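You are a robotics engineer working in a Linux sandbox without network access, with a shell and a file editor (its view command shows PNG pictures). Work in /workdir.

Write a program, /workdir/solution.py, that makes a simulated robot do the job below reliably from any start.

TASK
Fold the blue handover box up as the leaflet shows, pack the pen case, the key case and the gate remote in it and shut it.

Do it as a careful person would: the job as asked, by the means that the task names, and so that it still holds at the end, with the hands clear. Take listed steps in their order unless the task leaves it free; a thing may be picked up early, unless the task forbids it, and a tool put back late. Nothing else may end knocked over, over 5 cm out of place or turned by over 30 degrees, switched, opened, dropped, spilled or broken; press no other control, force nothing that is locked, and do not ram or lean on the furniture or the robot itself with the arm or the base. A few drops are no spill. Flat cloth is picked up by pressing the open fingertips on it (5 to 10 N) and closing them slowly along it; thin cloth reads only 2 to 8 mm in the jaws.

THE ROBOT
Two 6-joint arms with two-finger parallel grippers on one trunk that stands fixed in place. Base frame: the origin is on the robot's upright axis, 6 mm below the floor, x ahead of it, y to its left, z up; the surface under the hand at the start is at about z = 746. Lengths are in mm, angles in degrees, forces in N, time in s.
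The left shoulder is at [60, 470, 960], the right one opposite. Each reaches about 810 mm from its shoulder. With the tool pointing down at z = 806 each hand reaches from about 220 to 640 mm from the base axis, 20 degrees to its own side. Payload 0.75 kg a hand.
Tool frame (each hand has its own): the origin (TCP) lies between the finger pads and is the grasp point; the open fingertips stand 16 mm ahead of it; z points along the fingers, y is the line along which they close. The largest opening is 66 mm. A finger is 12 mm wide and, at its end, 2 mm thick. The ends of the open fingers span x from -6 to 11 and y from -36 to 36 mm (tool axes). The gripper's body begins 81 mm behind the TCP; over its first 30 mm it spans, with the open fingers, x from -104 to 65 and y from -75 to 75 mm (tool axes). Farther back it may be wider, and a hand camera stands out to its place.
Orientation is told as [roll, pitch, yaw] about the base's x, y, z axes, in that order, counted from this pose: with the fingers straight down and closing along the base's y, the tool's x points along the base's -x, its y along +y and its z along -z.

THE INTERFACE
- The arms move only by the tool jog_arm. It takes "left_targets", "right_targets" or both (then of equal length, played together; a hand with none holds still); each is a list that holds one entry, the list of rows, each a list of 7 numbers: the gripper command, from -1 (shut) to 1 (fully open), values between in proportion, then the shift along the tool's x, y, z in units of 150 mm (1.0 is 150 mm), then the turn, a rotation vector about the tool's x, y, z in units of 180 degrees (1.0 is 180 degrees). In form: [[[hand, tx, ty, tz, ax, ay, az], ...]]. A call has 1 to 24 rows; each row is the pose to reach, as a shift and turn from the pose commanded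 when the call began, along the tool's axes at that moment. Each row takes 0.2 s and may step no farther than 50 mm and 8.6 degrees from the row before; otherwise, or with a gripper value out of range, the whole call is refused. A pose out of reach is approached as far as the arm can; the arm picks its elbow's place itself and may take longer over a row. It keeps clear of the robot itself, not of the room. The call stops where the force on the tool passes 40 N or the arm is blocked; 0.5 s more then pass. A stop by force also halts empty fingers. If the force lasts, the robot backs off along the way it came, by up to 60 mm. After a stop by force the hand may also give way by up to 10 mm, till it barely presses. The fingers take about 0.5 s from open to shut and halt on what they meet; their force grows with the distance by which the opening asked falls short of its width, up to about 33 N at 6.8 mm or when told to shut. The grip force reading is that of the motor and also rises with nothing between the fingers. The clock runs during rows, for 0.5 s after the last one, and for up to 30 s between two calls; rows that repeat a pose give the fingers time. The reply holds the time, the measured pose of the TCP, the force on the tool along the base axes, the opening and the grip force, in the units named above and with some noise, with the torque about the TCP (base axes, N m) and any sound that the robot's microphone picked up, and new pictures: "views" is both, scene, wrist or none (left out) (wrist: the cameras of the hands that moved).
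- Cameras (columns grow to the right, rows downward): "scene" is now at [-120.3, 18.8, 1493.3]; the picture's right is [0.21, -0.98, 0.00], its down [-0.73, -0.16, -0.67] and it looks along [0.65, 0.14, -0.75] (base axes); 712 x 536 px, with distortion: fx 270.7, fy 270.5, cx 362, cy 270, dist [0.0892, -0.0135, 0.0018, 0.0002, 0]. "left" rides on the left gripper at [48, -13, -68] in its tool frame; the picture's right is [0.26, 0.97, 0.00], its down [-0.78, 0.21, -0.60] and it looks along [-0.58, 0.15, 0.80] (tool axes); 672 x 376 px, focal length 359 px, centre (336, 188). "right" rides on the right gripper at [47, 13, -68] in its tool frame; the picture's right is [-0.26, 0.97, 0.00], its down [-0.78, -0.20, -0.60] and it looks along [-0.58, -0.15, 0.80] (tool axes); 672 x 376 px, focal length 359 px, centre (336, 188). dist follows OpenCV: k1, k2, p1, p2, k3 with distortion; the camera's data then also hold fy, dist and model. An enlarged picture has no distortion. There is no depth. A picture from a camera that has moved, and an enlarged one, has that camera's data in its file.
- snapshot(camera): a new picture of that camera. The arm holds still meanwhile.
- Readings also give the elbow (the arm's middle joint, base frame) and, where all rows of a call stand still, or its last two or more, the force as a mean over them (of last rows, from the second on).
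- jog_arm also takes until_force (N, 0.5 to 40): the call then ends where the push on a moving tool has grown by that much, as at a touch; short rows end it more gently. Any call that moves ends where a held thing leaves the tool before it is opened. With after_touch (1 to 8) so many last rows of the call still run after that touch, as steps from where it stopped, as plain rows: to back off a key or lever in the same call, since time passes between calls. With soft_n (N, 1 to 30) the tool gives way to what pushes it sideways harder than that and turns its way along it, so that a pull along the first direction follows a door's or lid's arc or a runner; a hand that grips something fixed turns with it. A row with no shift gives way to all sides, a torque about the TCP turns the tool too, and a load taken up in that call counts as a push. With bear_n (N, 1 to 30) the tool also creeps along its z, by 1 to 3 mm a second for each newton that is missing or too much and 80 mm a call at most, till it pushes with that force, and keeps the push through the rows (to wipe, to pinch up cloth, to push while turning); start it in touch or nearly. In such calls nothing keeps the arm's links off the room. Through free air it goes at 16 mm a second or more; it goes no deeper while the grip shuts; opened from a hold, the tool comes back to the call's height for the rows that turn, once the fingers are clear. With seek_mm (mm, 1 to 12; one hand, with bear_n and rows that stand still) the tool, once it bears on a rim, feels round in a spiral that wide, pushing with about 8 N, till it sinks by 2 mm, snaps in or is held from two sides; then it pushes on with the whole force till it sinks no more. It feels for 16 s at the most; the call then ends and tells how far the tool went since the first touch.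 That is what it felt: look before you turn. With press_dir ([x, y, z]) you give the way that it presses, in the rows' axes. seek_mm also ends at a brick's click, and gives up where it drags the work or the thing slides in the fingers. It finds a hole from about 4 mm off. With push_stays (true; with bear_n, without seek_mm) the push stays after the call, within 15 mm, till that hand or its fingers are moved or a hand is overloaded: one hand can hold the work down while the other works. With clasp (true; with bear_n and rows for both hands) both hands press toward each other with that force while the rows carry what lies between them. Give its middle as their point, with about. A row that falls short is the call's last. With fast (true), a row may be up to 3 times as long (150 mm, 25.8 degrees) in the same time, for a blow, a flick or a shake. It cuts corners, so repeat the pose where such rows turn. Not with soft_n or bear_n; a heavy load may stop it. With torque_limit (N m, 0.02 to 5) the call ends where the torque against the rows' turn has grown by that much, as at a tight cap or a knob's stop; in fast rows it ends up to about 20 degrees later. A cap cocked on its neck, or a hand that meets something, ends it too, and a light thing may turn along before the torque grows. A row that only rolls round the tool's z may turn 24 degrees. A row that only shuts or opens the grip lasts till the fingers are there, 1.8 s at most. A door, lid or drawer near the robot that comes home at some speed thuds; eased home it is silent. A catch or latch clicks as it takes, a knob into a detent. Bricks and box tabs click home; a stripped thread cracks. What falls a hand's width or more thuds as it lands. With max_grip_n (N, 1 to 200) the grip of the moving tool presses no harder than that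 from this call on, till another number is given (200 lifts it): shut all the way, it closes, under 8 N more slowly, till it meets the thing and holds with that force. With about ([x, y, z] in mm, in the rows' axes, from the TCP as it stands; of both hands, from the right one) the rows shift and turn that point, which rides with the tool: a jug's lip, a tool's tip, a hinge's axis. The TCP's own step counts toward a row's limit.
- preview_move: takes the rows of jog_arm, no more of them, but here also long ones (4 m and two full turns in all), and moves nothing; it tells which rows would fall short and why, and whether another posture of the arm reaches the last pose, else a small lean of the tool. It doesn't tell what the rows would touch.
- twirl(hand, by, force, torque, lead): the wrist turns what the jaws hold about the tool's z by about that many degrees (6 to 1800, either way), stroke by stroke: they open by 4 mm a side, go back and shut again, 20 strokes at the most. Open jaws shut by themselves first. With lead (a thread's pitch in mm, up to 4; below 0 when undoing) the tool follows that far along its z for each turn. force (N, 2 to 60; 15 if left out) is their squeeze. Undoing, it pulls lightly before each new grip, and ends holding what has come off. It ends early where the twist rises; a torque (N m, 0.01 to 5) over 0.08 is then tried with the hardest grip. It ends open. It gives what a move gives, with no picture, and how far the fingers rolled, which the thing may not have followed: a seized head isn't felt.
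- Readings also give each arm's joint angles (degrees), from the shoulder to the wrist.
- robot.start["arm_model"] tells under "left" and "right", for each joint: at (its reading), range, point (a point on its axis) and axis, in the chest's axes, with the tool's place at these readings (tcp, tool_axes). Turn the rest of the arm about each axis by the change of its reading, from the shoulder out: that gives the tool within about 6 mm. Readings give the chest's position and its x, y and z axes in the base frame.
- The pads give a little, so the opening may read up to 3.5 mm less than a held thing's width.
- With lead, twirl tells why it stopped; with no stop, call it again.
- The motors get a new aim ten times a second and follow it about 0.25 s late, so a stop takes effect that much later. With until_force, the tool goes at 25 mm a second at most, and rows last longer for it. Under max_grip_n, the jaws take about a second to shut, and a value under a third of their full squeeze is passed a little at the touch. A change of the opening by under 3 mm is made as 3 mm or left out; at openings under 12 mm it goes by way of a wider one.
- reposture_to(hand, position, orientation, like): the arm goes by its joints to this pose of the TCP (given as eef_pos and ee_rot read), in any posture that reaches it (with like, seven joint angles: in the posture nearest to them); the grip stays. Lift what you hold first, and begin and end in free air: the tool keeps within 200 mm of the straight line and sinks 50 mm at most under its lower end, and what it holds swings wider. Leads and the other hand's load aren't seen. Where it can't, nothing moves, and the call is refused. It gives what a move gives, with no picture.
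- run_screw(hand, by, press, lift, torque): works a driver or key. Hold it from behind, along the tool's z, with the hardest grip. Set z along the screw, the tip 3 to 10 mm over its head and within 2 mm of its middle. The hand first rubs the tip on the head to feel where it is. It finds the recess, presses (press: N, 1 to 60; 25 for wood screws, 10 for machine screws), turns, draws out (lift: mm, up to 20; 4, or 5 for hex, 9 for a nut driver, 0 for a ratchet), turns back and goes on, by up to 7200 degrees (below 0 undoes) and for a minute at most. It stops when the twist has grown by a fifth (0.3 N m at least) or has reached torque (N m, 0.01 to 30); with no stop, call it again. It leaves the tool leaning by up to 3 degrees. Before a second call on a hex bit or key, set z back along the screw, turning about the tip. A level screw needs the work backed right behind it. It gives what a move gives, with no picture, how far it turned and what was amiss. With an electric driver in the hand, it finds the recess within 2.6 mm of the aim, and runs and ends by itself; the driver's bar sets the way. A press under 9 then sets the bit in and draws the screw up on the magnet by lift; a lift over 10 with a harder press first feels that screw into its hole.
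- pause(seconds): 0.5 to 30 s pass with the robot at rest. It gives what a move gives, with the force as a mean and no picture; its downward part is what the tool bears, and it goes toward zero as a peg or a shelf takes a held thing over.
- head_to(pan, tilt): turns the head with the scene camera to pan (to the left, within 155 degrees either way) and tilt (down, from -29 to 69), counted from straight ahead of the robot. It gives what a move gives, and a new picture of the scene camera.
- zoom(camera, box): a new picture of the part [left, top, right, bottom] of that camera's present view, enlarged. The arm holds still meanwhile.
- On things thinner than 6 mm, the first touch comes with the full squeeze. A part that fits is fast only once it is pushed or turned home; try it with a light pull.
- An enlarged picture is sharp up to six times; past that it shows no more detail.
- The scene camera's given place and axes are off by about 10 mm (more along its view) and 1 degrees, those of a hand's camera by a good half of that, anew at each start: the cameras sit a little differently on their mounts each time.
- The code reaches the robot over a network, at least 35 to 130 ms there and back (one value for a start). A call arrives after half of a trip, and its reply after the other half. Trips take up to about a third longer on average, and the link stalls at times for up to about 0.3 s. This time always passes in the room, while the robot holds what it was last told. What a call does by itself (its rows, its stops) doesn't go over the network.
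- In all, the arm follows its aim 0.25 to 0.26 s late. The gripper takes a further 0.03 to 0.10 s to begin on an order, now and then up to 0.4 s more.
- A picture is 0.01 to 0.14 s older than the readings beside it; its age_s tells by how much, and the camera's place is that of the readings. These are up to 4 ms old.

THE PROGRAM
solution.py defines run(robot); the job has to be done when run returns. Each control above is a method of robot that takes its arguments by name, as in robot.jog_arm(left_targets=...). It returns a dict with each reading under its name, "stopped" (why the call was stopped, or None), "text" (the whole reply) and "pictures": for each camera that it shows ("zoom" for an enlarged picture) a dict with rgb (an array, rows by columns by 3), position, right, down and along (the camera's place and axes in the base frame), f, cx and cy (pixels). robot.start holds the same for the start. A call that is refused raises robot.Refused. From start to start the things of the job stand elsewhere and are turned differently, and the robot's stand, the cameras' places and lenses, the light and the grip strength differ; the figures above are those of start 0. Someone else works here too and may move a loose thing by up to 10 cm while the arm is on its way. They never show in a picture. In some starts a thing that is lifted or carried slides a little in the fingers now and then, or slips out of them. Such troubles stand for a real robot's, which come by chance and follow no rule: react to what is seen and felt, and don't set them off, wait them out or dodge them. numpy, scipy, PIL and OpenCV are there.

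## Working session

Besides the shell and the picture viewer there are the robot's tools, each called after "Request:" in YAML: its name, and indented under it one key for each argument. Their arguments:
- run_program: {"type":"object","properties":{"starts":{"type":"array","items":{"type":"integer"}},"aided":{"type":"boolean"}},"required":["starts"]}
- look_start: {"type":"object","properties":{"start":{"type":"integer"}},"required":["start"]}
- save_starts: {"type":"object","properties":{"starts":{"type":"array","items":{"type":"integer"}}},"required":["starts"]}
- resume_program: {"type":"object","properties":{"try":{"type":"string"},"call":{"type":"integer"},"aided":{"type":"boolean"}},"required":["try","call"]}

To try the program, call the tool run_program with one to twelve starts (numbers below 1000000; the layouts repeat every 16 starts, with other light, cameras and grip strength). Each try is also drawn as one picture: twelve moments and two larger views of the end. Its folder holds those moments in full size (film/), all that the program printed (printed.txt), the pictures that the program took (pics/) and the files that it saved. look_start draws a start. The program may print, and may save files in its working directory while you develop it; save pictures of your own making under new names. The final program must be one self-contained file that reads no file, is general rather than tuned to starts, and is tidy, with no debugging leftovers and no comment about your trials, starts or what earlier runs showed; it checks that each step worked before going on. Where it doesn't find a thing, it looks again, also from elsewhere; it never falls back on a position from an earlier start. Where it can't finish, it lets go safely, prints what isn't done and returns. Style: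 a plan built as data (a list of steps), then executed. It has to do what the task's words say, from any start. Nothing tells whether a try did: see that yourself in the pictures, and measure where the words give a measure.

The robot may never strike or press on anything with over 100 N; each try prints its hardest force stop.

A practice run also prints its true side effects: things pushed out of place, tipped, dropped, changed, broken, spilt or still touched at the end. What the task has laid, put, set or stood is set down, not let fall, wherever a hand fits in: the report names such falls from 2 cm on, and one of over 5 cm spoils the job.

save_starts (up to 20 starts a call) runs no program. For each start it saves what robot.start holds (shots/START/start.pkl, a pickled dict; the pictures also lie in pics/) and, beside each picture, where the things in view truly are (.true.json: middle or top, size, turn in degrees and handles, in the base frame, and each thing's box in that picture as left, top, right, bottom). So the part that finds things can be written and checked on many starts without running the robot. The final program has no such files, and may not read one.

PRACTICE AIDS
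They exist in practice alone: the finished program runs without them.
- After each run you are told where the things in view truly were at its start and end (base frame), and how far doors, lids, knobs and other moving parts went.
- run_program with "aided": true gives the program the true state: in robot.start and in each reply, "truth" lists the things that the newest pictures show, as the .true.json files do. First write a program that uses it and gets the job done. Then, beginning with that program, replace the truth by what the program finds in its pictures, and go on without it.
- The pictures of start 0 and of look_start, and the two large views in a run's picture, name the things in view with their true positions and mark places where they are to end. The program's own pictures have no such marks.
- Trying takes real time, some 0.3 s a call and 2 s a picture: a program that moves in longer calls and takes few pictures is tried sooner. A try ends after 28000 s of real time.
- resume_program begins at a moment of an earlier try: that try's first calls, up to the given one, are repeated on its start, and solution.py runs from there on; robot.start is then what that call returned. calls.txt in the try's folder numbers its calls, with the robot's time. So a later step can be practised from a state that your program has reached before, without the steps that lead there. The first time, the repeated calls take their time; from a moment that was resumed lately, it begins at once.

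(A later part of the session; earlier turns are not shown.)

```bash
cd /workdir && cat src/g_fold.py
```

```text
# ---------------------------------------------------------------- folding

PRESS = 29.0


def set_down(arm, stance, x, height, roll, opening):
    """Lower the inner fingertip onto the card and press it. Returns the stance at the height felt."""
    arm.follow(stance.path((x, height, roll, opening), (x, 8, roll, opening), spacing=6) + stance.path(
        *[(x, z, roll, opening) for z in (8, 4, 2, 0)], (x, 0, roll, opening, 18)))
    note(CELL[0], f'pressed {stance.roll(arm):.1f}', arm, stance.inner)  #DEV
    if stance.tip(arm)[2] > 9:
        raise Trouble("a finger came down on raised card")
    return stance.moved(shift(Z * np.clip(stance.tip(arm)[2], -4, 4)))


def pinch_up(arm, stance, x, dip, wide, span, squeeze, roll, turn, wait):
    """Press the floor with one finger, pinch the side's edge with the other and roll it up. Returns whether the pinch held."""
    lean = dip
    for _ in range(2 if dip else 1):
        arm.follow(stance.path(*[(x, 0, lean, wide, PRESS)] * 3))
        lean += np.clip(dip - stance.roll(arm), -1.2, 2)
        print('   dip', round(stance.roll(arm), 1), round(lean, 1), end='')  #DEV
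    closing = stance.path((x, 0, lean, wide, PRESS), (x, 0, lean, span + x, PRESS))
    for goal in closing:
        goal.opening = span - 3.5
    arm.follow(closing, max_grip_n=squeeze)
    note(CELL[0], f'pinched {stance.roll(arm):.1f}', arm, stance.inner)  #DEV
    rolling = stance.path((x, 0, lean, arm.opening, PRESS, 3.5), (x, 0, roll, arm.opening, PRESS - roll / 6, 3))
    for goal in rolling:
        goal.opening = arm.grip
    arm.follow(rolling, turn=turn)
    held = arm.reply[arm.side + "_finger_force"] > 2
    arm.hold(wait if held else 0.5)
    note(CELL[0], f'held {stance.roll(arm):.1f}', arm, stance.inner)  #DEV
    arm.ease(0.7, 0.45)
    arm.follow(stance.path((x, 0, roll, arm.opening, 8), (x, 0, roll - 9, wide, 2), (x, 3, 0, wide), (x, 8, 0, wide)))
    return held


def crease_over(arm, stance, x, wide):
    """Press the floor with one finger, shut the jaws on the raised side and bend it past upright."""
    arm.follow(stance.path((x, 0, 0, wide, 15), (x, 0, 0, 0, 15)), max_grip_n=200)
    note(CELL[0], 'shut', arm, stance.inner)  #DEV
    if arm.opening < 5:
        arm.follow(stance.path((x, 0, 0, 0, 15), (x, 0, 32, 0, 10)), turn=2.5)
        arm.hold(4)
        note(CELL[0], f'over {stance.roll(arm):.1f}', arm, stance.inner)  #DEV
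        arm.follow(stance.path((x, 0, 32, 0, 10), (x, 0, 0, x, 3)))
    arm.follow(stance.path((x, 0, 0, x, 3), (x, 0, -3, x + 18), (x + 4, 12, -3, x + 26)))
    arm.move(shift(Z * 55) @ arm.target, pace=12)


def raise_side(cell, s):
    """Work a side up in stages, since the card takes a set only by and by."""
    name, arm, held, slips = ("side", s), cell.left, False, 0
    for _ in range(12):
        rest = max(0.0, cell.angle(name, -3, 99))
        if rest > 58:
            return
        span = SIDE_H * (cos(rest) - 0.09 * sin(rest))
        x, dip, wide = 5, -125 / span * (rest < 6), min(OPEN, span + (13 if rest < 32 else 19))
        stroke = Stroke(cell, arm, [cell.box.crease(name)], [(x, 8, dip, wide)] + [(x, 0, roll, 40) for roll in (16, 32, 48)], radii=(390, 490))
        place_for(cell, side_grip(cell), stroke)
        stance = set_down(arm, stroke.begin(), *stroke.keys[0])
        if rest >= 32:
            crease_over(arm, stance, x, wide)
        else:
            stage = (47, 3, 6) if rest > 7 else (25, 1.5, 5) if held else (16, 1, 8)
            held = pinch_up(arm, stance, x, dip, wide, span, (17, 21, 14)[slips % 3], *stage)
            slips += not held
    raise Trouble("the side does not stay up")


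def overbend_side(cell, s):
    """Grip a raised side and bend it far over the floor, so that it will rest nearly upright."""
    name, arm = ("side", s), cell.left
    rest = cell.angle(name, 45, 99)
    keys = [astride(rest, 70, 36), astride(rest, 34, 36)]
    keys += [(*astride(angle, 34, 0), 0.18 * (angle - rest)) for angle in np.linspace(rest, 145, 7)]
    stroke = Stroke(cell, arm, [cell.box.crease(name)], keys)
    place_for(cell, side_grip(cell), stroke)
    stance = stroke.begin()
    arm.follow(stance.path(*keys[:2], spacing=6))
    arm.settle(1)
    clamp(arm)
    arm.follow(stance.path(*keys[2:]))
    arm.hold(10)
    note(cell, f'overbent {stance.roll(arm):.1f}', arm, stance.inner)  #DEV
    arm.follow(stance.path(*keys[:3:-1], astride(88, 34, 0), spacing=6))
    arm.jaws(30, 3)
    arm.withdraw(45)
    cell.box = cell.box.folded({("front ear", s): -8.0, ("back ear", s): -8.0})
    if cell.angle(name, 45, 99) < 79:
        raise Trouble("the side leans out")


def ear_stroke(cell, name, most):
    """Stroke with one finger standing on the floor, while the other one closes and turns toward it and takes the ear along."""
    box, arm = Box(np.eye(4), cell.box.folds), cell.left
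    rest, card, others = box.folds[name], box.raised_points(), box.raised_points(carried_by(name))
    hinge = vec(name[1] * SIDE_X, PANELS[name][1][1], CARD / 2)
    along, inward = -Y * np.sign(hinge[1]), -X * name[1]
    sense = np.cross(inward, along)[2]

    def frame(end, radius):
        return pose(spin(Z * heading(inward)), hinge + radius * (inward * sin(end) - along * cos(end)))

    def merit(plan):
        start, end, radius = plan
        stances = [Pivot(frame(end, radius), inner=inner) for inner in (1, -1)]
        room = min(7, *[arm.clearance(card, stance.pose(0, 0, sense * start, OPEN), OPEN) for stance in stances])
        room += min(0, arm.clearance(others, stances[0].pose(0, 0, sense * end, 3), 3)) / 8
        return min(end, rest + 95) + 12 * room + 0.3 * radius

    plans = itertools.product(rest + np.arange(0, 30, 7), range(most, 69, -10), (40, 45, 50))
    start, end, radius = max(((start, end, radius) for start, end, radius in plans
                              if 17 < radius * cos(end - rest) + OPEN * sin(start - rest) < 44), key=merit)
    print('  ear plan', round(start), end, radius, round(arm.clearance(card, Pivot(frame(end, radius)).pose(0, 0, sense * start, OPEN), OPEN), 1))  #DEV
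    keys = [(0, 62, sense * start, OPEN), *np.linspace((0, 0, sense * start, OPEN, 18), (0, 0, sense * end, 3, 18), 5)]
    return Stroke(cell, arm, [frame(end, radius)], keys, radii=(330, 520), kind=Pivot)


def sweep_ear(stroke):
    arm, keys = stroke.arm, stroke.keys
    stance = set_down(arm, stroke.begin(), *keys[0])
    arm.follow(stance.path(*keys[1:], spacing=4), max_grip_n=200)
    arm.hold(8)
    note(CELL[0], 'swept', arm, stance.inner)  #DEV
    arm.follow(stance.path(*[(*key[:4], 8) for key in keys[:1:-1]], spacing=5), turn=6)
    arm.move(shift(Z * 65) @ arm.target, pace=12)


def turn_ear_in(cell, name, least, most):
    for count in range(6):
        cell.look({("side", name[1]): (60, 99), name: (-15, 120)})
        if cell.box.folds[name] > least - max(0, count - 2):
            return
        stroke = ear_stroke(cell, name, most)
        place_for(cell, side_grip(cell), stroke)
        sweep_ear(stroke)
    raise Trouble("the ear does not stay in")


def straighten_side(cell, s):
    cell.look({("side", s): (60, 99)})
    place_for(cell, side_grip(cell), side_grip(cell, s))
    Hold(side_grip(cell, s)).release()
    cell.look({("side", s): (60, 99)})


def beneath(angle, reach):
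    """Key with the lower finger of the open, leaning hand under a panel that stands at this angle."""
    return -reach * cos(angle) + OPEN * cos(45), max(6, reach * sin(angle)) + OPEN * sin(45), -45, OPEN


def sweep_up(cell, arm, name, along, length, end, grip, lift):
    """One hand lifts the box, so that the other gets a finger under this panel and can swing it up."""
    reach = length - 22
    keys = [beneath(0, length + 13), beneath(0, reach + 4), beneath(1000 / reach, reach)]
    keys += [beneath(angle, reach) for angle in range(20, end + 1, 10)]
    stroke = Stroke(cell, arm, [cell.box.crease(name, along)], keys, (0, 10, -10, 20, -20))
    hold = hold_for(cell, grip, stroke)
    stance = stroke.begin()
    hold.lift(*lift)
    arm.follow(stance.path(*keys[:3]))
    hold.press(-8 * Z)
    note(cell, 'under', arm, -stance.inner)  #DEV
    arm.follow(stance.path(*keys[2:], spacing=length / 38))
    arm.hold(8)
    note(cell, 'up', arm, -stance.inner)  #DEV
    arm.follow(stance.path(*keys[:4:-1], beneath(35, length + 22), spacing=length / 25))
    hold.press(0 * Z)


def raise_front(cell):
    for _ in range(4):
        if cell.angle("front", -3, 75) > 22:
            return
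        sweep_up(cell, cell.right, "front", -55, 110, 70, side_grip(cell), (30, 0))
    raise Trouble("the front wall does not stay up")


def tucking(angle, roll, press):
    """Key with one finger outside the front wall and the other on the inner wall, which is bent down by this angle."""
    x, z = vec(3, 53) + 39 * vec(cos(angle), -sin(angle)) + CARD / 2 * vec(sin(angle), cos(angle))
    return x, z, roll, (x + 3) / cos(roll), press, 0


# The jaws bend the two creases of the wall's top, each in turn, against the floor.
BENDING = [(-62, 50, -45, 35), (-52, 33, -45, 18), *[(-55, 26, -38, 0)] * 4, *[(-58, 9, -22, 0)] * 4, (-48, 26, -30, 20),
           *[(-42, 22, -35, 14)] * 3, *[(-44, 18, -35, 0)] * 4, (-47, 6, -18, 0, 3), (-47, 1, -5, 0, 6), (-47, 1, 16, 0, 7)]
UNBENDING = [(-45, 3, -15, 8), (-42, 20, -20, 22), (-50, 80, -25, 36), (-95, 85, -35, 10)]
# One finger pushes the front wall upright, while the other takes the inner wall over and down.
ROLLING = [(-90, 46, -35, 10, 0, 0), (-66, 46, -35, 20, 0, 0), (-50, 56, -35, 40, 1, 2.5), (-32, 62, -38, 55, 2, 3),
           (-6, 63, -42, 62, 3, 3.5), (5, 64, -43, 42, 2, 4), (20, 70, -43, 46, 1, 4), (29, 70, -42, 50, 1, 4),
           (35, 69, -42, 54, 2, 4), (39, 52, -28, 50, 10, 1), tucking(20, -20, 10), tucking(35, -15, 9),
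           tucking(55, -8, 7), tucking(75, -3, 5), tucking(88, 0, 4)]
FRONT_CREASES = {"front": (0, 99), "top": (30, 60), "inner": (-60, 135)}


def anchor_for(cell, stroke):
    """Place the box for a stroke of the right hand, and hold its floor down with the left."""
    if cell.hold and not cell.hold.opening:
        if stroke.strains(cell.box.T[None]).min() < 1.5:
            return
        cell.hold.release()
        cell.look()
    anchor = floor_press(cell, -30)
    place_for(cell, side_grip(cell), anchor, stroke)
    Hold(anchor).press(-26 * Z - 5 * cell.box.T[:3, 1])
    cell.look()


def bend_top(cell):
    arm = cell.right
    for _ in range(3):
        cell.look(FRONT_CREASES)
        if cell.box.folds["top"] + cell.box.folds["inner"] > 35:
            return
        entry = (*astride(cell.box.folds["front"], 118, 45)[:2], -45, 45)
        frames = [cell.box.crease("front", along) for along in (-10, -40, -60)]
        stroke = Stroke(cell, arm, frames, [entry] + BENDING, (-25, -15, -33), twists=(0, 0.6))
        anchor_for(cell, stroke)
        stance = stroke.begin()
        arm.follow(stance.path(*stroke.keys, spacing=2.5), max_grip_n=200)
        arm.hold(9)
        note(cell, 'bent', arm, stance.inner)  #DEV
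        arm.follow(stance.path(BENDING[-1], *UNBENDING, spacing=4))
    raise Trouble("the wall's top takes no crease")


def roll_over(arm, stance):
    """Follow the keys one by one, and correct the push by how far the fingertip lags or runs ahead."""
    extra = np.zeros(6)
    for last, key in zip(ROLLING, ROLLING[1:]):
        arm.follow(stance.path(last + extra, key + extra, spacing=2.5), max_grip_n=200)
        note(CELL[0], f'rolled {key[0] - 79:.0f},{key[1] + 1.5:.0f} x{extra[5]:.1f}', arm, stance.inner)  #DEV
        extra[5] += np.clip(0.8 * (key[0] - stance.tip(arm)[0]) / arm.compliance(stance.frame[:3, 0]), -1.5, 1.5)


def seat_tabs(arm, stance):
    """Squeeze the doubled wall and work it down till its tabs are at the slots, then press them home by its top."""
    clamp(arm, 26)
    arm.hold(3)
    T, tip = arm.tool, arm.tip()
    for count, press in enumerate((8, 14, 20, 10, 10, 10, 10)):
        if count > 2 and arm.opening < 10:
            break
        arm.follow([Goal(about(tip, T[:3, 1], rock) @ T, 0, -Z * press) for rock in (0, 8, -8, 8, -8, 0)])
        note(CELL[0], f'rocked {press}', arm)  #DEV
    arm.unload()
    arm.jaws(26, 3)
    note(CELL[0], 'opened', arm)  #DEV
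    arm.move(stance.pose(16.5, 64, 0, 26))
    arm.move(stance.pose(7, 62, 0, 0), 0)
    arm.settle(1)
    arm.follow(stance.path((7, 62, 0, 0), (7, 54, 0, 0), (7, 53.5, 0, 0, 26), spacing=2))
    arm.hold(4)
    note(CELL[0], 'top', arm)  #DEV
    arm.unload()
    arm.move(stance.pose(7, 70, 0, 0))


def lock_front(cell):
    """The left hand holds the floor down, while the right rolls the inner wall over the front ears."""
    cell.look(FRONT_CREASES)
    arm, box = cell.right, cell.box
    stroke = Stroke(cell, arm, [box.crease("front", along) for along in (-20, -33)], ROLLING, (-25, -15, -35, -42), (1,), (1, 1.35, 0.65))
    anchor_for(cell, stroke)
    if box.folds["front"] > 82:
        stance = stroke.stances[stroke.easiest()].moved(cell.box.T)
        approach(cell, arm, stance.pose(24, 66, 0, 36), 36)
        arm.move(stance.pose(24, 16, 0, 36))
    else:
        stance = stroke.begin()
        roll_over(arm, stance)
    seat_tabs(arm, stance)
    cell.park(arm)
    cell.hold.release()
    cell.look(FRONT_CREASES)
    if not arm.clicks or cell.box.folds["front"] < 82:
        raise Trouble("the front wall has not locked")
    cell.box = cell.box.folded(dict.fromkeys([*FRONT_CREASES, *itertools.product(("side", "front ear"), (-1, 1))], 90))


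def raise_back(cell):
    for _ in range(4):
        cell.look({"back": (-3, 75), "lid": (-6, 60)})
        if cell.box.folds["back"] > 30:
            return
        sweep_up(cell, cell.left, "back", 0, 242, 90, front_grip(cell), (26, 3))
    raise Trouble("the back wall does not stay up")


def turning_stroke(cell, name, along, reach, end, pitches, back):
    rest = cell.box.folds[name]
    keys = [astride(rest, reach, 36)] + [astride(angle, reach, 0) for angle in np.linspace(rest, end, 10)]
    return Stroke(cell, cell.left, [cell.box.crease(name, along)], keys, pitches, back=back)


def turn_panel(stroke, reach, sprung):
    """Grip a panel, bend it about its crease, and let go of it at the angle to which it will spring back."""
    arm, stance = stroke.arm, stroke.begin()
    clamp(arm)
    arm.follow(stance.path(*stroke.keys[1:], spacing=5.1), turn=5.5)
    arm.hold(8)
    note(CELL[0], 'turned', arm)  #DEV
    arm.follow(stance.path(*[astride(angle, reach, 0) for angle in np.linspace(stroke.keys[-1][2] + 90, sprung, 13)], spacing=6), turn=6)
    arm.jaws(26, 3)
    arm.withdraw(-1.6 * stroke.back[2, 3])


def fold_wing(cell, s):
    """Grip a wing by its end and bend it nearly onto the lid, so that it will rest square to it."""
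    name, end = ("wing", s), 153.0
    for _ in range(5):
        cell.look({"back": (21, 66), "flap": (-27, 6), name: (-6, 111)})
        rest = cell.box.folds[name]
        if rest > 86:
            return
        end += 3 * (rest > 70)
        stroke = turning_stroke(cell, name, 250, 27, end, (s * 72, s * 66, s * 77), 60)
        hold_for(cell, front_grip(cell), stroke)
        turn_panel(stroke, 27, 90)
    raise Trouble("the wing does not stay in")


FLAP_REST = 63.0


def fold_flap(cell):
    """Bend the flap so far that it goes into the box, yet springs against the front wall and holds the lid shut."""
    end = 108.0
    for count in range(5):
        cell.look({"back": (21, 66), "flap": (-27, 105)})
        rest = cell.box.folds["flap"]
        if rest > FLAP_REST - 7:
            return
        end += min(15, FLAP_REST - rest) * (count > 0 and rest > 30)
        stroke = turning_stroke(cell, "flap", 0, 18, end, (0, 12, -12, 24, -24), 40)
        place_for(cell, front_grip(cell), stroke)
        cell.park(cell.right)
        turn_panel(stroke, 18, FLAP_REST)
    raise Trouble("the flap does not stay in")
```

```bash
cd /workdir && cat src/h_pack.py dev/dbg.py
```

```text
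# ---------------------------------------------------------------- packing

class Item:
    """A thing to pack. Its frame lies under its middle, with x across it and y along it."""

    def __init__(self, name, width, length, height, corner, spot, coloured):
        self.name, self.width, self.coloured = name, width, coloured
        core = block(*np.outer(vec(width - 1, length - 1, height) / 2 - corner, (-1, 1)))
        self.solid = rounded(core, corner) + Z * height / 2
        self.spot = pose(spin(Z * 90), (*spot, CARD / 2))

    def fit(self, view, white, T, span, turns, cell, share):
        """Score and pose of the best match within span of a pose, turned from it by one of turns."""
        votes = 2.0 * binary_fill_holes(self.coloured(*view.colours(white))) - 1
        return outline_fit(view, votes, [self.solid], T[:3, 3], span, cell, heading(T[:, 0]) + np.array(turns), 12, share)


PEN_CASE = Item("pen case", 36, 135, 20, 2, (0, 29), lambda hue, sat, light: (hue > -25) & (hue < 10) & (sat > 0.15))
KEY_CASE = Item("key case", 38, 74, 20, 6, (-41, -24), lambda hue, sat, light: (hue > 10) & (hue < 22) & (sat > 0.35))
REMOTE = Item("gate remote", 36, 66, 18, 5, (43, -24), lambda hue, sat, light: (sat < 0.25) & (light < 0.62))


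def resting(cell, T):
    """This pose set down on what is under it: the box's floor, the tray or the table."""
    in_box = (np.abs(apply(inverse(cell.box.T), T[:3, 3])[:2]) < (SIDE_X, WALL_Y)).all()
    on_tray = outside(cell.obstacles["tray"], T[:3, 3]) < 0
    return shift(Z * (cell.table + (CARD if in_box else TRAY_FLOOR * on_tray) - T[2, 3])) @ T


def sight_item(cell, item, view, camera, T, span, share=1.0):
    """Pose of an item of which a picture shows this share within span of this pose, or None."""
    T = item.fit(view, cell.white[camera], resting(cell, T), span, range(-90, 90, 5), 2.5, share)[1]
    score, T = item.fit(view, cell.white[camera], resting(cell, T), 10, range(-5, 6), 1.0, share)
    sighted(cell, item, view, camera, score, T)  #DEV
    return resting(cell, T) if score > 0.55 else None


def sight_from_head(cell, item, T, span):
    view = cell.close_up(T[:3, 3] + block(*[(-span - 60, span + 60)] * 2, (0, 25)))
    return sight_item(cell, item, view, "scene", T, span)


def sight_from_hand(cell, arm, item, T, span, share=1.0):
    view = cell.hand_view(arm)
    view.hide([finger[:12] for finger in arm.hand_parts(arm.tool, arm.opening)[:2]])
    return sight_item(cell, item, view, arm.side, T, span, share)


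def sightings(cell, item):
    """Looks for an item, one after the other: in the box, on the tray, all round them, then with a hand's camera."""
    yield sight_from_head(cell, item, cell.box.T, 75)
    yield sight_from_head(cell, item, cell.tray, 100)
    between = blend(cell.tray, cell.box.T, 0.3)
    yield sight_from_head(cell, item, between, 300)
    for centre in (cell.tray, cell.box.T):
        for T in survey_poses(cell, cell.right, centre[:3, 3])[:2]:
            cell.go(cell.right, T, OPEN, 90)
            yield sight_from_hand(cell, cell.right, item, centre, 200)


def find_item(cell, item):
    cell.park(*cell.arms)
    cell.look()
    for T in sightings(cell, item):
        if T is not None:
            return T
    raise Trouble(f"the {item.name} was not found")


def handling(cell, arm, item, frame, roll, pitch, inner):
    """Stroke down to an item that lies in this frame, and up again."""
    wide = item.width + 12
    tilted = frame @ pose(spin(Y * roll), (0, 0, 6 + abs(roll) / 7))
    stroke = Stroke(cell, arm, [tilted], [(wide / 2, z, 0, wide) for z in (64, 0, 64)], (pitch,), (inner,))
    card, T = cell.box.raised_points(), cell.box.T @ stroke.poses[0, 2]
    room = min(np.vstack(arm.hand_parts(T, wide)[2:])[:, 2].min() - cell.table - 25, arm.clearance(card, T))
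    stroke.bias += 3 * max(0, -arm.clearance(card, T, item.width)) + shortfall(room) + abs(roll) / 12 + abs(pitch) / 80
    return stroke


class Transfer:
    """The ways in which either hand can take an item, by its long sides, from a pose to its spot in the box."""

    def __init__(self, cell, item, T):
        self.cell, self.item, self.T, self.ways = cell, item, T, []
        for arm, *lean in itertools.product(cell.arms, (0, 11, -11, 20, -20), (0, 14, -14, 27, -27, 40, -40), (1, -1)):
            strain = handling(cell, arm, item, inverse(cell.box.T) @ T, *lean).strains(cell.box.T[None]).min()
            for spot in (item.spot, item.spot @ pose(spin(Z * 180))) if strain < 12 else ():
                putting = handling(cell, arm, item, spot, *lean)
                putting.bias += strain
                if putting.bias < 15:
                    self.ways.append((putting, spot))
        if not self.ways:
            raise Trouble(f"the {item.name} lies out of reach")

    def strains(self, places):
        return np.hstack([putting.strains(places) for putting, _ in self.ways])

    def check_held(self, arm):
        if abs(arm.opening - self.item.width) > 8:
            raise Trouble(f"the {self.item.name} is not in the hand")

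    def pick(self, arm, grip):
        cell, item = self.cell, self.item
        cell.go(arm, shift(Z * 30) @ self.T @ grip, item.width + 20, 45)
        arm.settle()
        seen = sight_from_hand(cell, arm, item, self.T, 10, 0.4)
        miss = np.full(3, np.inf) if seen is None else (inverse(self.T) @ seen)[:3, 3]
        if norm(miss) > 14:
            raise Trouble(f"the {item.name} was moved")
        down = self.T @ shift(X * miss[0]) @ grip
        arm.follow([Goal(shift(Z * height) @ down, arm.grip) for height in (22, 0)], pace=5)
        arm.settle(2, 2)
        arm.jaws(0, 6, max_grip_n=22)
        note(cell, 'picked', arm)  #DEV
        arm.move(shift(Z * 15) @ down)
        self.check_held(arm)

    def put(self, arm, down):
        self.cell.go(arm, shift(Z * 60) @ down, 0, 66)
        arm.settle()
        self.check_held(arm)
        arm.follow([Goal(shift(Z * 8) @ down, 0), Goal(shift(Z * 3) @ down, 0), Goal(down, 0), Goal(down, 0, -3 * Z)])
        note(self.cell, 'put', arm)  #DEV
        arm.follow([Goal(down, 0)] + [Goal(down, self.item.width + 10)] * 3)
        arm.move(shift(Z * 60) @ down)

    def make(self):
        putting, spot = self.ways[self.strains(self.cell.box.T[None]).argmin()]
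        print('  transfer', putting.stances[0].pitch, putting.stances[0].inner, self.strains(self.cell.box.T[None]).min().round(1), putting.arm.side, round(np.degrees(np.arcsin(putting.stances[0].frame[2, 0]))))  #DEV
        self.pick(putting.arm, inverse(spot) @ putting.poses[0, 2])
        self.put(putting.arm, self.cell.box.T @ putting.poses[0, 2])


def pack(cell, *items):
    for item in items:
        for _ in range(6):
            T = find_item(cell, item)
            miss = inverse(cell.box.T @ item.spot) @ T
            if np.abs(miss[:2, 3]).max() < 9 and abs(wrap(heading(miss[:, 0]), 180)) < 9:
                break
            transfer = Transfer(cell, item, T)
            if not place_for(cell, front_grip(cell), transfer, bearable=3):
                transfer.make()
        else:
            raise Trouble(f"the {item.name} does not lie in its place")


# ---------------------------------------------------------------- shutting

def behind_lid(back, lid, reach, roll=-45, opening=0, press=0):
    """Key with a fingertip on the outside of the lid, this far from its hinge, for these angles of back wall and lid."""
    x, z = WALL_H * vec(-cos(back), sin(back)) + astride(back + lid, reach, -CARD)[:2]
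    return x, z, roll, opening, press


def spanning(lid, press=3):
    """Key with one fingertip on the lid, which stands at this angle, and the other against the back wall."""
    return 55, 51.6 + 55 * cos(lid) / sin(lid), -32, OPEN, press


LOW_HAND = -62
STEADYING = [(8, 72, LOW_HAND, 0), (8, 58, LOW_HAND, 0), (8, 53, LOW_HAND, 0), (8, 53, LOW_HAND, 0, 18)]
SPANNING = [(53, 76, -20, 0, 3), (54, 73, -15, 0, 3), (54, 73, -15, OPEN, 3), spanning(70)]
# The push that bends the flap straight down, counted from its crease, and the room that it leaves between the hands.
PUSHING = np.array([(x, z, LOW_HAND, 0, 0, push) for x, z, push in ((-42, -14, 0), (-19, -14, 1), (-11, -20, 3), (-2, -22, 4))])
TUCKED_GAP = 143.0
HALF_SHUT = {"back": (84, 93), "lid": (45, 81)}


def span_hinge(cell, way):
    """Hold the lid nearly down with one finger and back the box with the other. Returns the stance in the room."""
    arm, keys, lower = cell.left, SPANNING, 0.0
    cell.glance(HALF_SHUT)
    for _ in range(3):
        stance = way.moved(shift(-Z * lower) @ cell.box.T)
        arm.follow(stance.path(*keys, spacing=4))
        cell.glance(HALF_SHUT)
        note(cell, 'spanned', arm, stance.inner)  #DEV
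        short = 160 - cell.box.folds["back"] - cell.box.folds["lid"]
        if short < 3:
            return stance
        keys, lower = SPANNING[-1:] * 2, lower + min(short, 6)
    raise Trouble("the lid does not come down")


def tuck_flap(cell, front, rear):
    """Push the flap in against the left hand, and take it down into the box with both hands."""
    left, right = cell.arms
    x, _, z = (inverse(front.frame) @ cell.box.T @ cell.box.crease("flap"))[:3, 3]
    keys = PUSHING + (x, max(z, 81), 0, 0, 0, 0)
    right.move(front.pose(*keys[0]))
    right.settle()
    right.follow(front.path(*keys))
    key = keys[-1]
    for _ in range(5):
        slack = (left.tip(-rear.inner) - right.tip()) @ cell.box.T[:3, 1] - TUCKED_GAP
        note(cell, f'pushed {slack:.1f}', right)  #DEV
        if not 2 < abs(slack) < 25:
            break
        key[0] += np.clip(1.5 * slack, -6, 8)
        right.follow(front.path(key, key), pace=3)
    if slack > 8:
        raise Trouble("the flap does not give")
    for lid, key in zip((73, 76, 80), np.linspace(key, (key[0] - 5, 57, *key[2:]), 4)[1:]):
        right.follow(front.path(key, key), pace=3)
        left.follow(rear.path(spanning(lid - 3), spanning(lid), spacing=1.5))
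        note(cell, 'lowered', right)  #DEV
    right.ease(0.5, 0)
    right.withdraw(45)


def swing_lid_shut(cell):
    """The right hand keeps the box from sliding while the left brings the lid over; then it tucks the flap in."""
    left, right = cell.arms
    back, lid = cell.box.folds["back"] - 14, min(60, cell.box.folds["lid"])
    # A lid that is creased already is pushed near its hinge, or the wings would jam on the back ears.
    upright = (90, lid, 124 - 1.6 * max(0, lid), -45, 0, 0)
    raising = [behind_lid(*key) for key in ((back, lid, 190), *np.linspace((back, *upright[1:]), upright, 7),
                                            *np.linspace(upright, (90, 65, 58, -20, 0, 3), 8)[1:])]
    at_lid = Stroke(cell, left, [cell.box.crease("back")], raising + SPANNING + [spanning(90)], (0, 10, -10))
    at_flap = Stroke(cell, right, [cell.box.crease("front")], STEADYING + [(-35, 85, LOW_HAND, 0)], (0, -10, 10, -20, -30))
    place_for(cell, front_grip(cell), at_lid, at_flap)
    front, rear = at_flap.easiest(), at_lid.easiest()
    if back + cell.box.folds["lid"] < 138:
        right.follow(at_flap.begin(front).path(*STEADYING))
        note(cell, 'steadied', right)  #DEV
        left.follow(at_lid.begin(rear).path(*raising, spacing=5))
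        note(cell, 'raised', left)  #DEV
        right.unload()
        note(cell, 'unloaded', right)  #DEV
        right.move(shift(Z * 5) @ right.target, pace=2)
        right.settle()
        note(cell, 'lifted', right)  #DEV
        right.withdraw(80)
        note(cell, 'away', left)  #DEV
    else:
        approach(cell, right, cell.box.T @ at_flap.poses[front, -1], 0)
        approach(cell, left, cell.box.T @ at_lid.poses[rear, len(raising)], 0)
    rear = span_hinge(cell, at_lid.stances[rear])
    tuck_flap(cell, at_flap.stances[front].moved(cell.box.T), rear)
    left.follow(rear.path(spanning(80), spanning(90), spacing=2))
    if rear.tip(left)[2] < 60:
        left.follow(rear.path(spanning(90), spanning(90, 16)))
        left.hold(10)
    note(cell, 'pressed', left, rear.inner)  #DEV
    left.unload()
    left.withdraw(60)
    cell.park(right, left)


def shut_lid(cell):
    for _ in range(4):
        cell.look({"back": (21, 99), "lid": (-6, 105)})
        if cell.box.folds["back"] + cell.box.folds["lid"] > 174:
            return
        swing_lid_shut(cell)
        cell.box = cell.box.folded({"back": 88, "lid": 92})
    raise Trouble("the lid does not stay shut")
import sys,pickle,time,glob
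np.set_printoptions(suppress=True,linewidth=220,precision=1)
TN={'left side':('side',-1),'right side':('side',1),'left front ear':('front ear',-1),'right front ear':('front ear',1),'left back ear':('back ear',-1),'right back ear':('back ear',1),'front wall':'front','wall top':'top','inner wall':'inner','back wall':'back','lid':'lid','lid flap':'flap','left lid wing':('wing',-1),'right lid wing':('wing',1)}
SH={('side',-1):'L',('side',1):'R',('front ear',-1):'LF',('front ear',1):'RF',('back ear',-1):'LB',('back ear',1):'RB','front':'F','top':'T','inner':'I','back':'B','lid':'lid','flap':'flap',('wing',-1):'LW',('wing',1):'RW'}
VERBOSE=0
class Spy:
    """Development wrapper: logs extra reply text, keeps the newest truth."""
    def __init__(s,robot):
        s._r=robot;s.start=robot.start;s.Refused=robot.Refused;s.n=0;s.folds={};s.seen={};s.box=None;s.clock=0;s.things={};s._truth(robot.start)
        sys.stdout=open('log.txt','w',buffering=1)
    def _truth(s,r):
        if r.get('truth'):
            s.seen={TN[t['name'][18:]]:t['now'] for t in r['truth'] if t['name'][18:] in TN};s.folds.update(s.seen)
            s.things.update({t['name']:t for t in r['truth']});s.box=s.things.get('blue handover box')
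    def __getattr__(s,k):
        def f(**kw):
            r=getattr(s._r,k)(**kw);s.n+=1;s._truth(r);s.clock=r.get('clock',s.clock)
            if k in('jog_arm','reposture_to','pause'):
                for l in r['text'].split('\n'):
                    if not l.startswith(('left_','right_','chest','head','clock','left joints','right joints','stops so far')):print('  TXT',s.n,l[:260])
            return r
        return f
    def tr(s,all=False):
        if not s.box:return ''
        old=s.__dict__.setdefault('old',{});ks=[k for k in SH if k in s.folds and (all or abs(s.folds[k]-old.get(k,0))>.9)];old.update({k:s.folds[k] for k in ks})
        return f"box{[int(v) for v in s.box['centre']]},{s.box['yaw']:.0f},t{s.box['tilt']} "+' '.join(f"{SH[k]}{'=' if k in s.seen else '~'}{s.folds[k]:.1f}" for k in ks)
def note(cell,tag,arm=None,finger=0,pic=None):
    r=cell.robot;arm=arm or cell.left;B=inverse(cell.box.T)
    if pic and 'w' in pic: draw(cell,cell.hand_view(arm),tag)
    if pic and 's' in pic: draw(cell,cell.close_up(apply(cell.box.T,[(x,y,z) for x in(-130,130) for y in ((-140,140) if 'l' not in pic else (-100,300)) for z in (0,70 if 'h' not in pic else 200)])),tag)
    if pic and 'o' in pic:
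        o=cell.left if arm is cell.right else cell.right;v=View(r.start['pictures'].get(o.side) or dict(rgb=np.zeros((2,2,3)),f=359,cx=336,cy=188),o.tool@o.mount);c=v.project(arm.tip(-finger));k=70
        draw(cell,View(r.zoom(camera=o.side,box=[int(v) for v in np.clip([c[0]-k,c[1]-k*.6,c[0]+k,c[1]+k*.6],0,[672,376]*2)])['pictures']['zoom'],v.T),tag)
    print(f'[{r.n} {r.clock:.0f}s] {tag}','tip',apply(B,arm.tip(finger)),'F',B[:3,:3]@arm.force,'w',arm.opening,arm.reply[arm.side+'_finger_force'],r.tr())
CELL=[None]
import io
class _P(pickle.Pickler):
    def persistent_id(s,o):
        if isinstance(o,Spy):return 'robot'
        if isinstance(o,type) and globals().get(o.__name__) is o and o.__name__ in('Cell','Arm','Box','Hold','Stroke','Stance'):return o.__name__
def save(cell,tag):
    r=cell.robot
    with open(f'state_{tag}.pkl','wb') as f:_P(f).dump((cell,r.n,r.folds,r.things))
    print(f'SAVED {tag} at call {r.n}')
def load(robot,path):
    class U(pickle.Unpickler):
        def persistent_load(s,k):return robot if k=='robot' else globals()[k]
    cell,n,f,t=U(open('/workdir/runs/'+path,'rb')).load();robot.n=n;robot.folds={**f,**robot.folds};robot.things={**t,**robot.things};CELL[0]=cell
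    if 'left_eef_pos' in robot.start:cell.left.hear(robot.start)
    cell.obstacles.update({arm.side: planes_of(SHOULDER + arm.shoulder) for arm in cell.arms})
    return cell
def troubled(cell):
    r=cell.robot;r.troubles=r.__dict__.get('troubles',0)+1;note(cell,'trouble',None,0,'slh')
    if r.troubles>MAXT:raise Exception('too many troubles')
MAXT=12
def sighted(cell,item,view,camera,score,T):
    import os;os.makedirs('my',exist_ok=True);r=cell.robot;im=np.ascontiguousarray(view.picture['rgb'][...,::-1])
    cv2.polylines(im,[cv2.convexHull(view.project(apply(T,item.solid)).astype(np.int32))],True,(0,255,0),1)
    name=f"my/{r.n:04d}_item";pickle.dump((view.picture,view.T,view.hidden>0,item.name,cell.white[camera],T),open(name+'.pkl','wb'));cv2.imwrite(name+'.png',im)
    t=r.things.get(item.name);L=inverse(cell.box.T)@T
    print(f'[{r.n}] sight',item.name,camera,round(score,2),*((T[:3,3],round(wrap(heading(T[:,1]),180)),'inbox',L[:2,3],'true',t and (np.add(t['centre'],cell.right.base).round(),t['yaw'])) if score>.35 else ()))
def play_plan(robot,cell=None,first=0,last=99):
    cell=CELL[0]=cell or Cell(robot)
    for i,e in enumerate(PLAN):
        if first<=i<=last:
            t=time.process_time();print(f'== {i}',e[0])
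            ok=carry_out(cell,*e);print(f'   cpu {time.process_time()-t:.0f} clock {robot.clock:.0f}',robot.tr())
            if not ok:print('NOT DONE');return
            save(cell,str(i))
    print('ALL DONE',robot.tr(1))
def draw(cell,view,tag,box=None):
    import os;os.makedirs('my',exist_ok=True);r=cell.robot;box=box or cell.box
    name=f"my/{r.n:03d}_{tag.replace(' ','_')}";pickle.dump((view.picture,view.T,box.T,box.folds,r.folds,r.box,[(a.tool,a.opening,a.joints()) for a in(cell.left,cell.right)]),open(name+'.pkl','wb'))
    im=np.ascontiguousarray(view.picture['rgb'][...,::-1])
    for T,o in zip(box.frames().values(),OUTLINES):
        for a,b in zip(o,np.roll(o,-1,0)):
            n=int(norm(b-a)/5)+2
            for p in view.project(apply(T,np.c_[np.linspace(a,b,n),np.full(n,1.5)])):
                if np.abs(p).max()<2000:cv2.circle(im,(int(p[0]*8),int(p[1]*8)),4,(0,255,255),-1,cv2.LINE_AA,3)
    cv2.imwrite(name+'.png',im)
def servo_log(a,options):
    with open('servo.pkl','ab') as f:
        q=a.joints();P,A,T=a.links(q);F=a.force;M=np.array(a.reply[a.side+'_torque'])
        pickle.dump(dict(n=a.robot.n,side=a.side,cmd=a.angles(a.command),q=q,aim=a.aim,way=a.way,load=a.load(q),tau=np.cross(A,T[:3,3]-P)@F/1000+A@M,F=F,M=M,opt=options,stopped=a.reply['stopped']),f)
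def experiment(f):
    def run(robot):
        robot=Spy(robot)
        try: f(robot)
        except Exception:
            import traceback;print(traceback.format_exc()[-700:])
        robot.head_to(pan=120,tilt=0)
    return run
def true_box(things,folds):
    """Box from truth (pivots and centre), in the true base frame."""
    b=things['blue handover box'];P=[(None,vec(0,0,0),b['centre'])]
    for t in things.values():
        k=TN.get(t['name'][18:])
        if k in('front','back','top','inner','lid','flap') or k and k[0]=='side':P.append((PANELS[k][0],vec(*PANELS[k][1],0),t['pivot']))
        if k:P.append((k,vec(*(OUTLINES[NAMES.index(k)].min(0)+OUTLINES[NAMES.index(k)].max(0))/2,0),t['centre']))
    mk=lambda x:Box(pose(spin(Z*x[3]),x[:3])).folded(folds)
    def f(x):
        F=mk(x).frames();return np.concatenate([apply(F[k or 'floor'],p)-q for k,p,q in P]+[[x[3]-b['yaw']]])
    return mk(least_squares(f,[*b['centre'],b['yaw']],loss='soft_l1',f_scale=.5).x)
def sync(cell,show=True):
    r=cell.robot;r.things={};r.snapshot(camera='scene');fixB(r);tb=true_box(r.things,r.folds)
    if not hasattr(cell,'W'):cell.W=cell.box.T@inverse(tb.T)
    T=cell.W@tb.T;T[2,3]=cell.box.T[2,3];cell.box=Box(T,tb.folds)
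    if show:print(f'[{r.n}] sync',r.tr())
def fixB(r):
    t=r.things.get('blue handover box lid')
    if t and 'back' not in r.seen:
        c=spin(Z*-r.box['yaw'])@(np.array(t['centre'])-r.box['centre']);L=r.folds['lid']
        r.folds['back']=round(heading(vec(c[1]-79,c[2]))-heading(vec(51.5+74*cos(L),74*sin(L))),1)
def paint(v,box):
    im=np.ascontiguousarray(v.picture['rgb'][...,::-1])
    e=Edges(v,box);m=e.misses(4)
    for p,k in zip(e.pixels[::2],m[::2]):cv2.circle(im,(int(p[0]*8),int(p[1]*8)),6,(0,255,0) if abs(k)<1.8 else (0,0,255),-1,cv2.LINE_AA,3)
    return im
def looked(cell,view,box,loose,seen):
    import os;os.makedirs('my',exist_ok=True);r=cell.robot;e=Edges(view,box);g=np.abs(e.misses(3))<1.8
    name=f"my/{r.n:04d}";pickle.dump((view.picture,view.T,view.hidden>0,cell.box.T,cell.box.folds,loose,dict(r.folds)),open(name+'.pkl','wb'));cv2.imwrite(name+'.png',paint(view,box))
    if loose is None and seen:return
    print(f'[{r.n} {r.clock:.0f}s] look','' if seen else 'FAILED',f'{g.sum()}/{len(g)}',box.T[:2,3].round(),round(heading(box.T[:,0])),' '.join(f"{SH[k]}={box.folds[k]:.1f}"+(f"({r.folds[k]:.1f})" if k in r.seen else '') for k in SH if k in (loose or ()) or k in r.seen and abs(r.folds[k]-box.folds[k])>5 or abs(box.folds[k]-cell.box.folds[k])>3))
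def which(robot,paths):
    class U(pickle.Unpickler):
        def persistent_load(s,k):return robot if k=='robot' else globals()[k]
    def d(p):
        r=U(open('/workdir/runs/'+p,'rb')).load()[0].left.reply
        return sum(norm(np.subtract(r[k],robot.start[k])) for k in('left_eef_pos','right_eef_pos','clock') if k in robot.start)
    return min(paths,key=d)
def resume(robot,*items):
    """items: (run, step, last)"""
    P={f'{r}/state_{s}.pkl':(s,l) for r,s,l in items};p=which(robot,P);print('RESUME',p)
    play_plan(robot,load(robot,p),P[p][0]+1,P[p][1])
```

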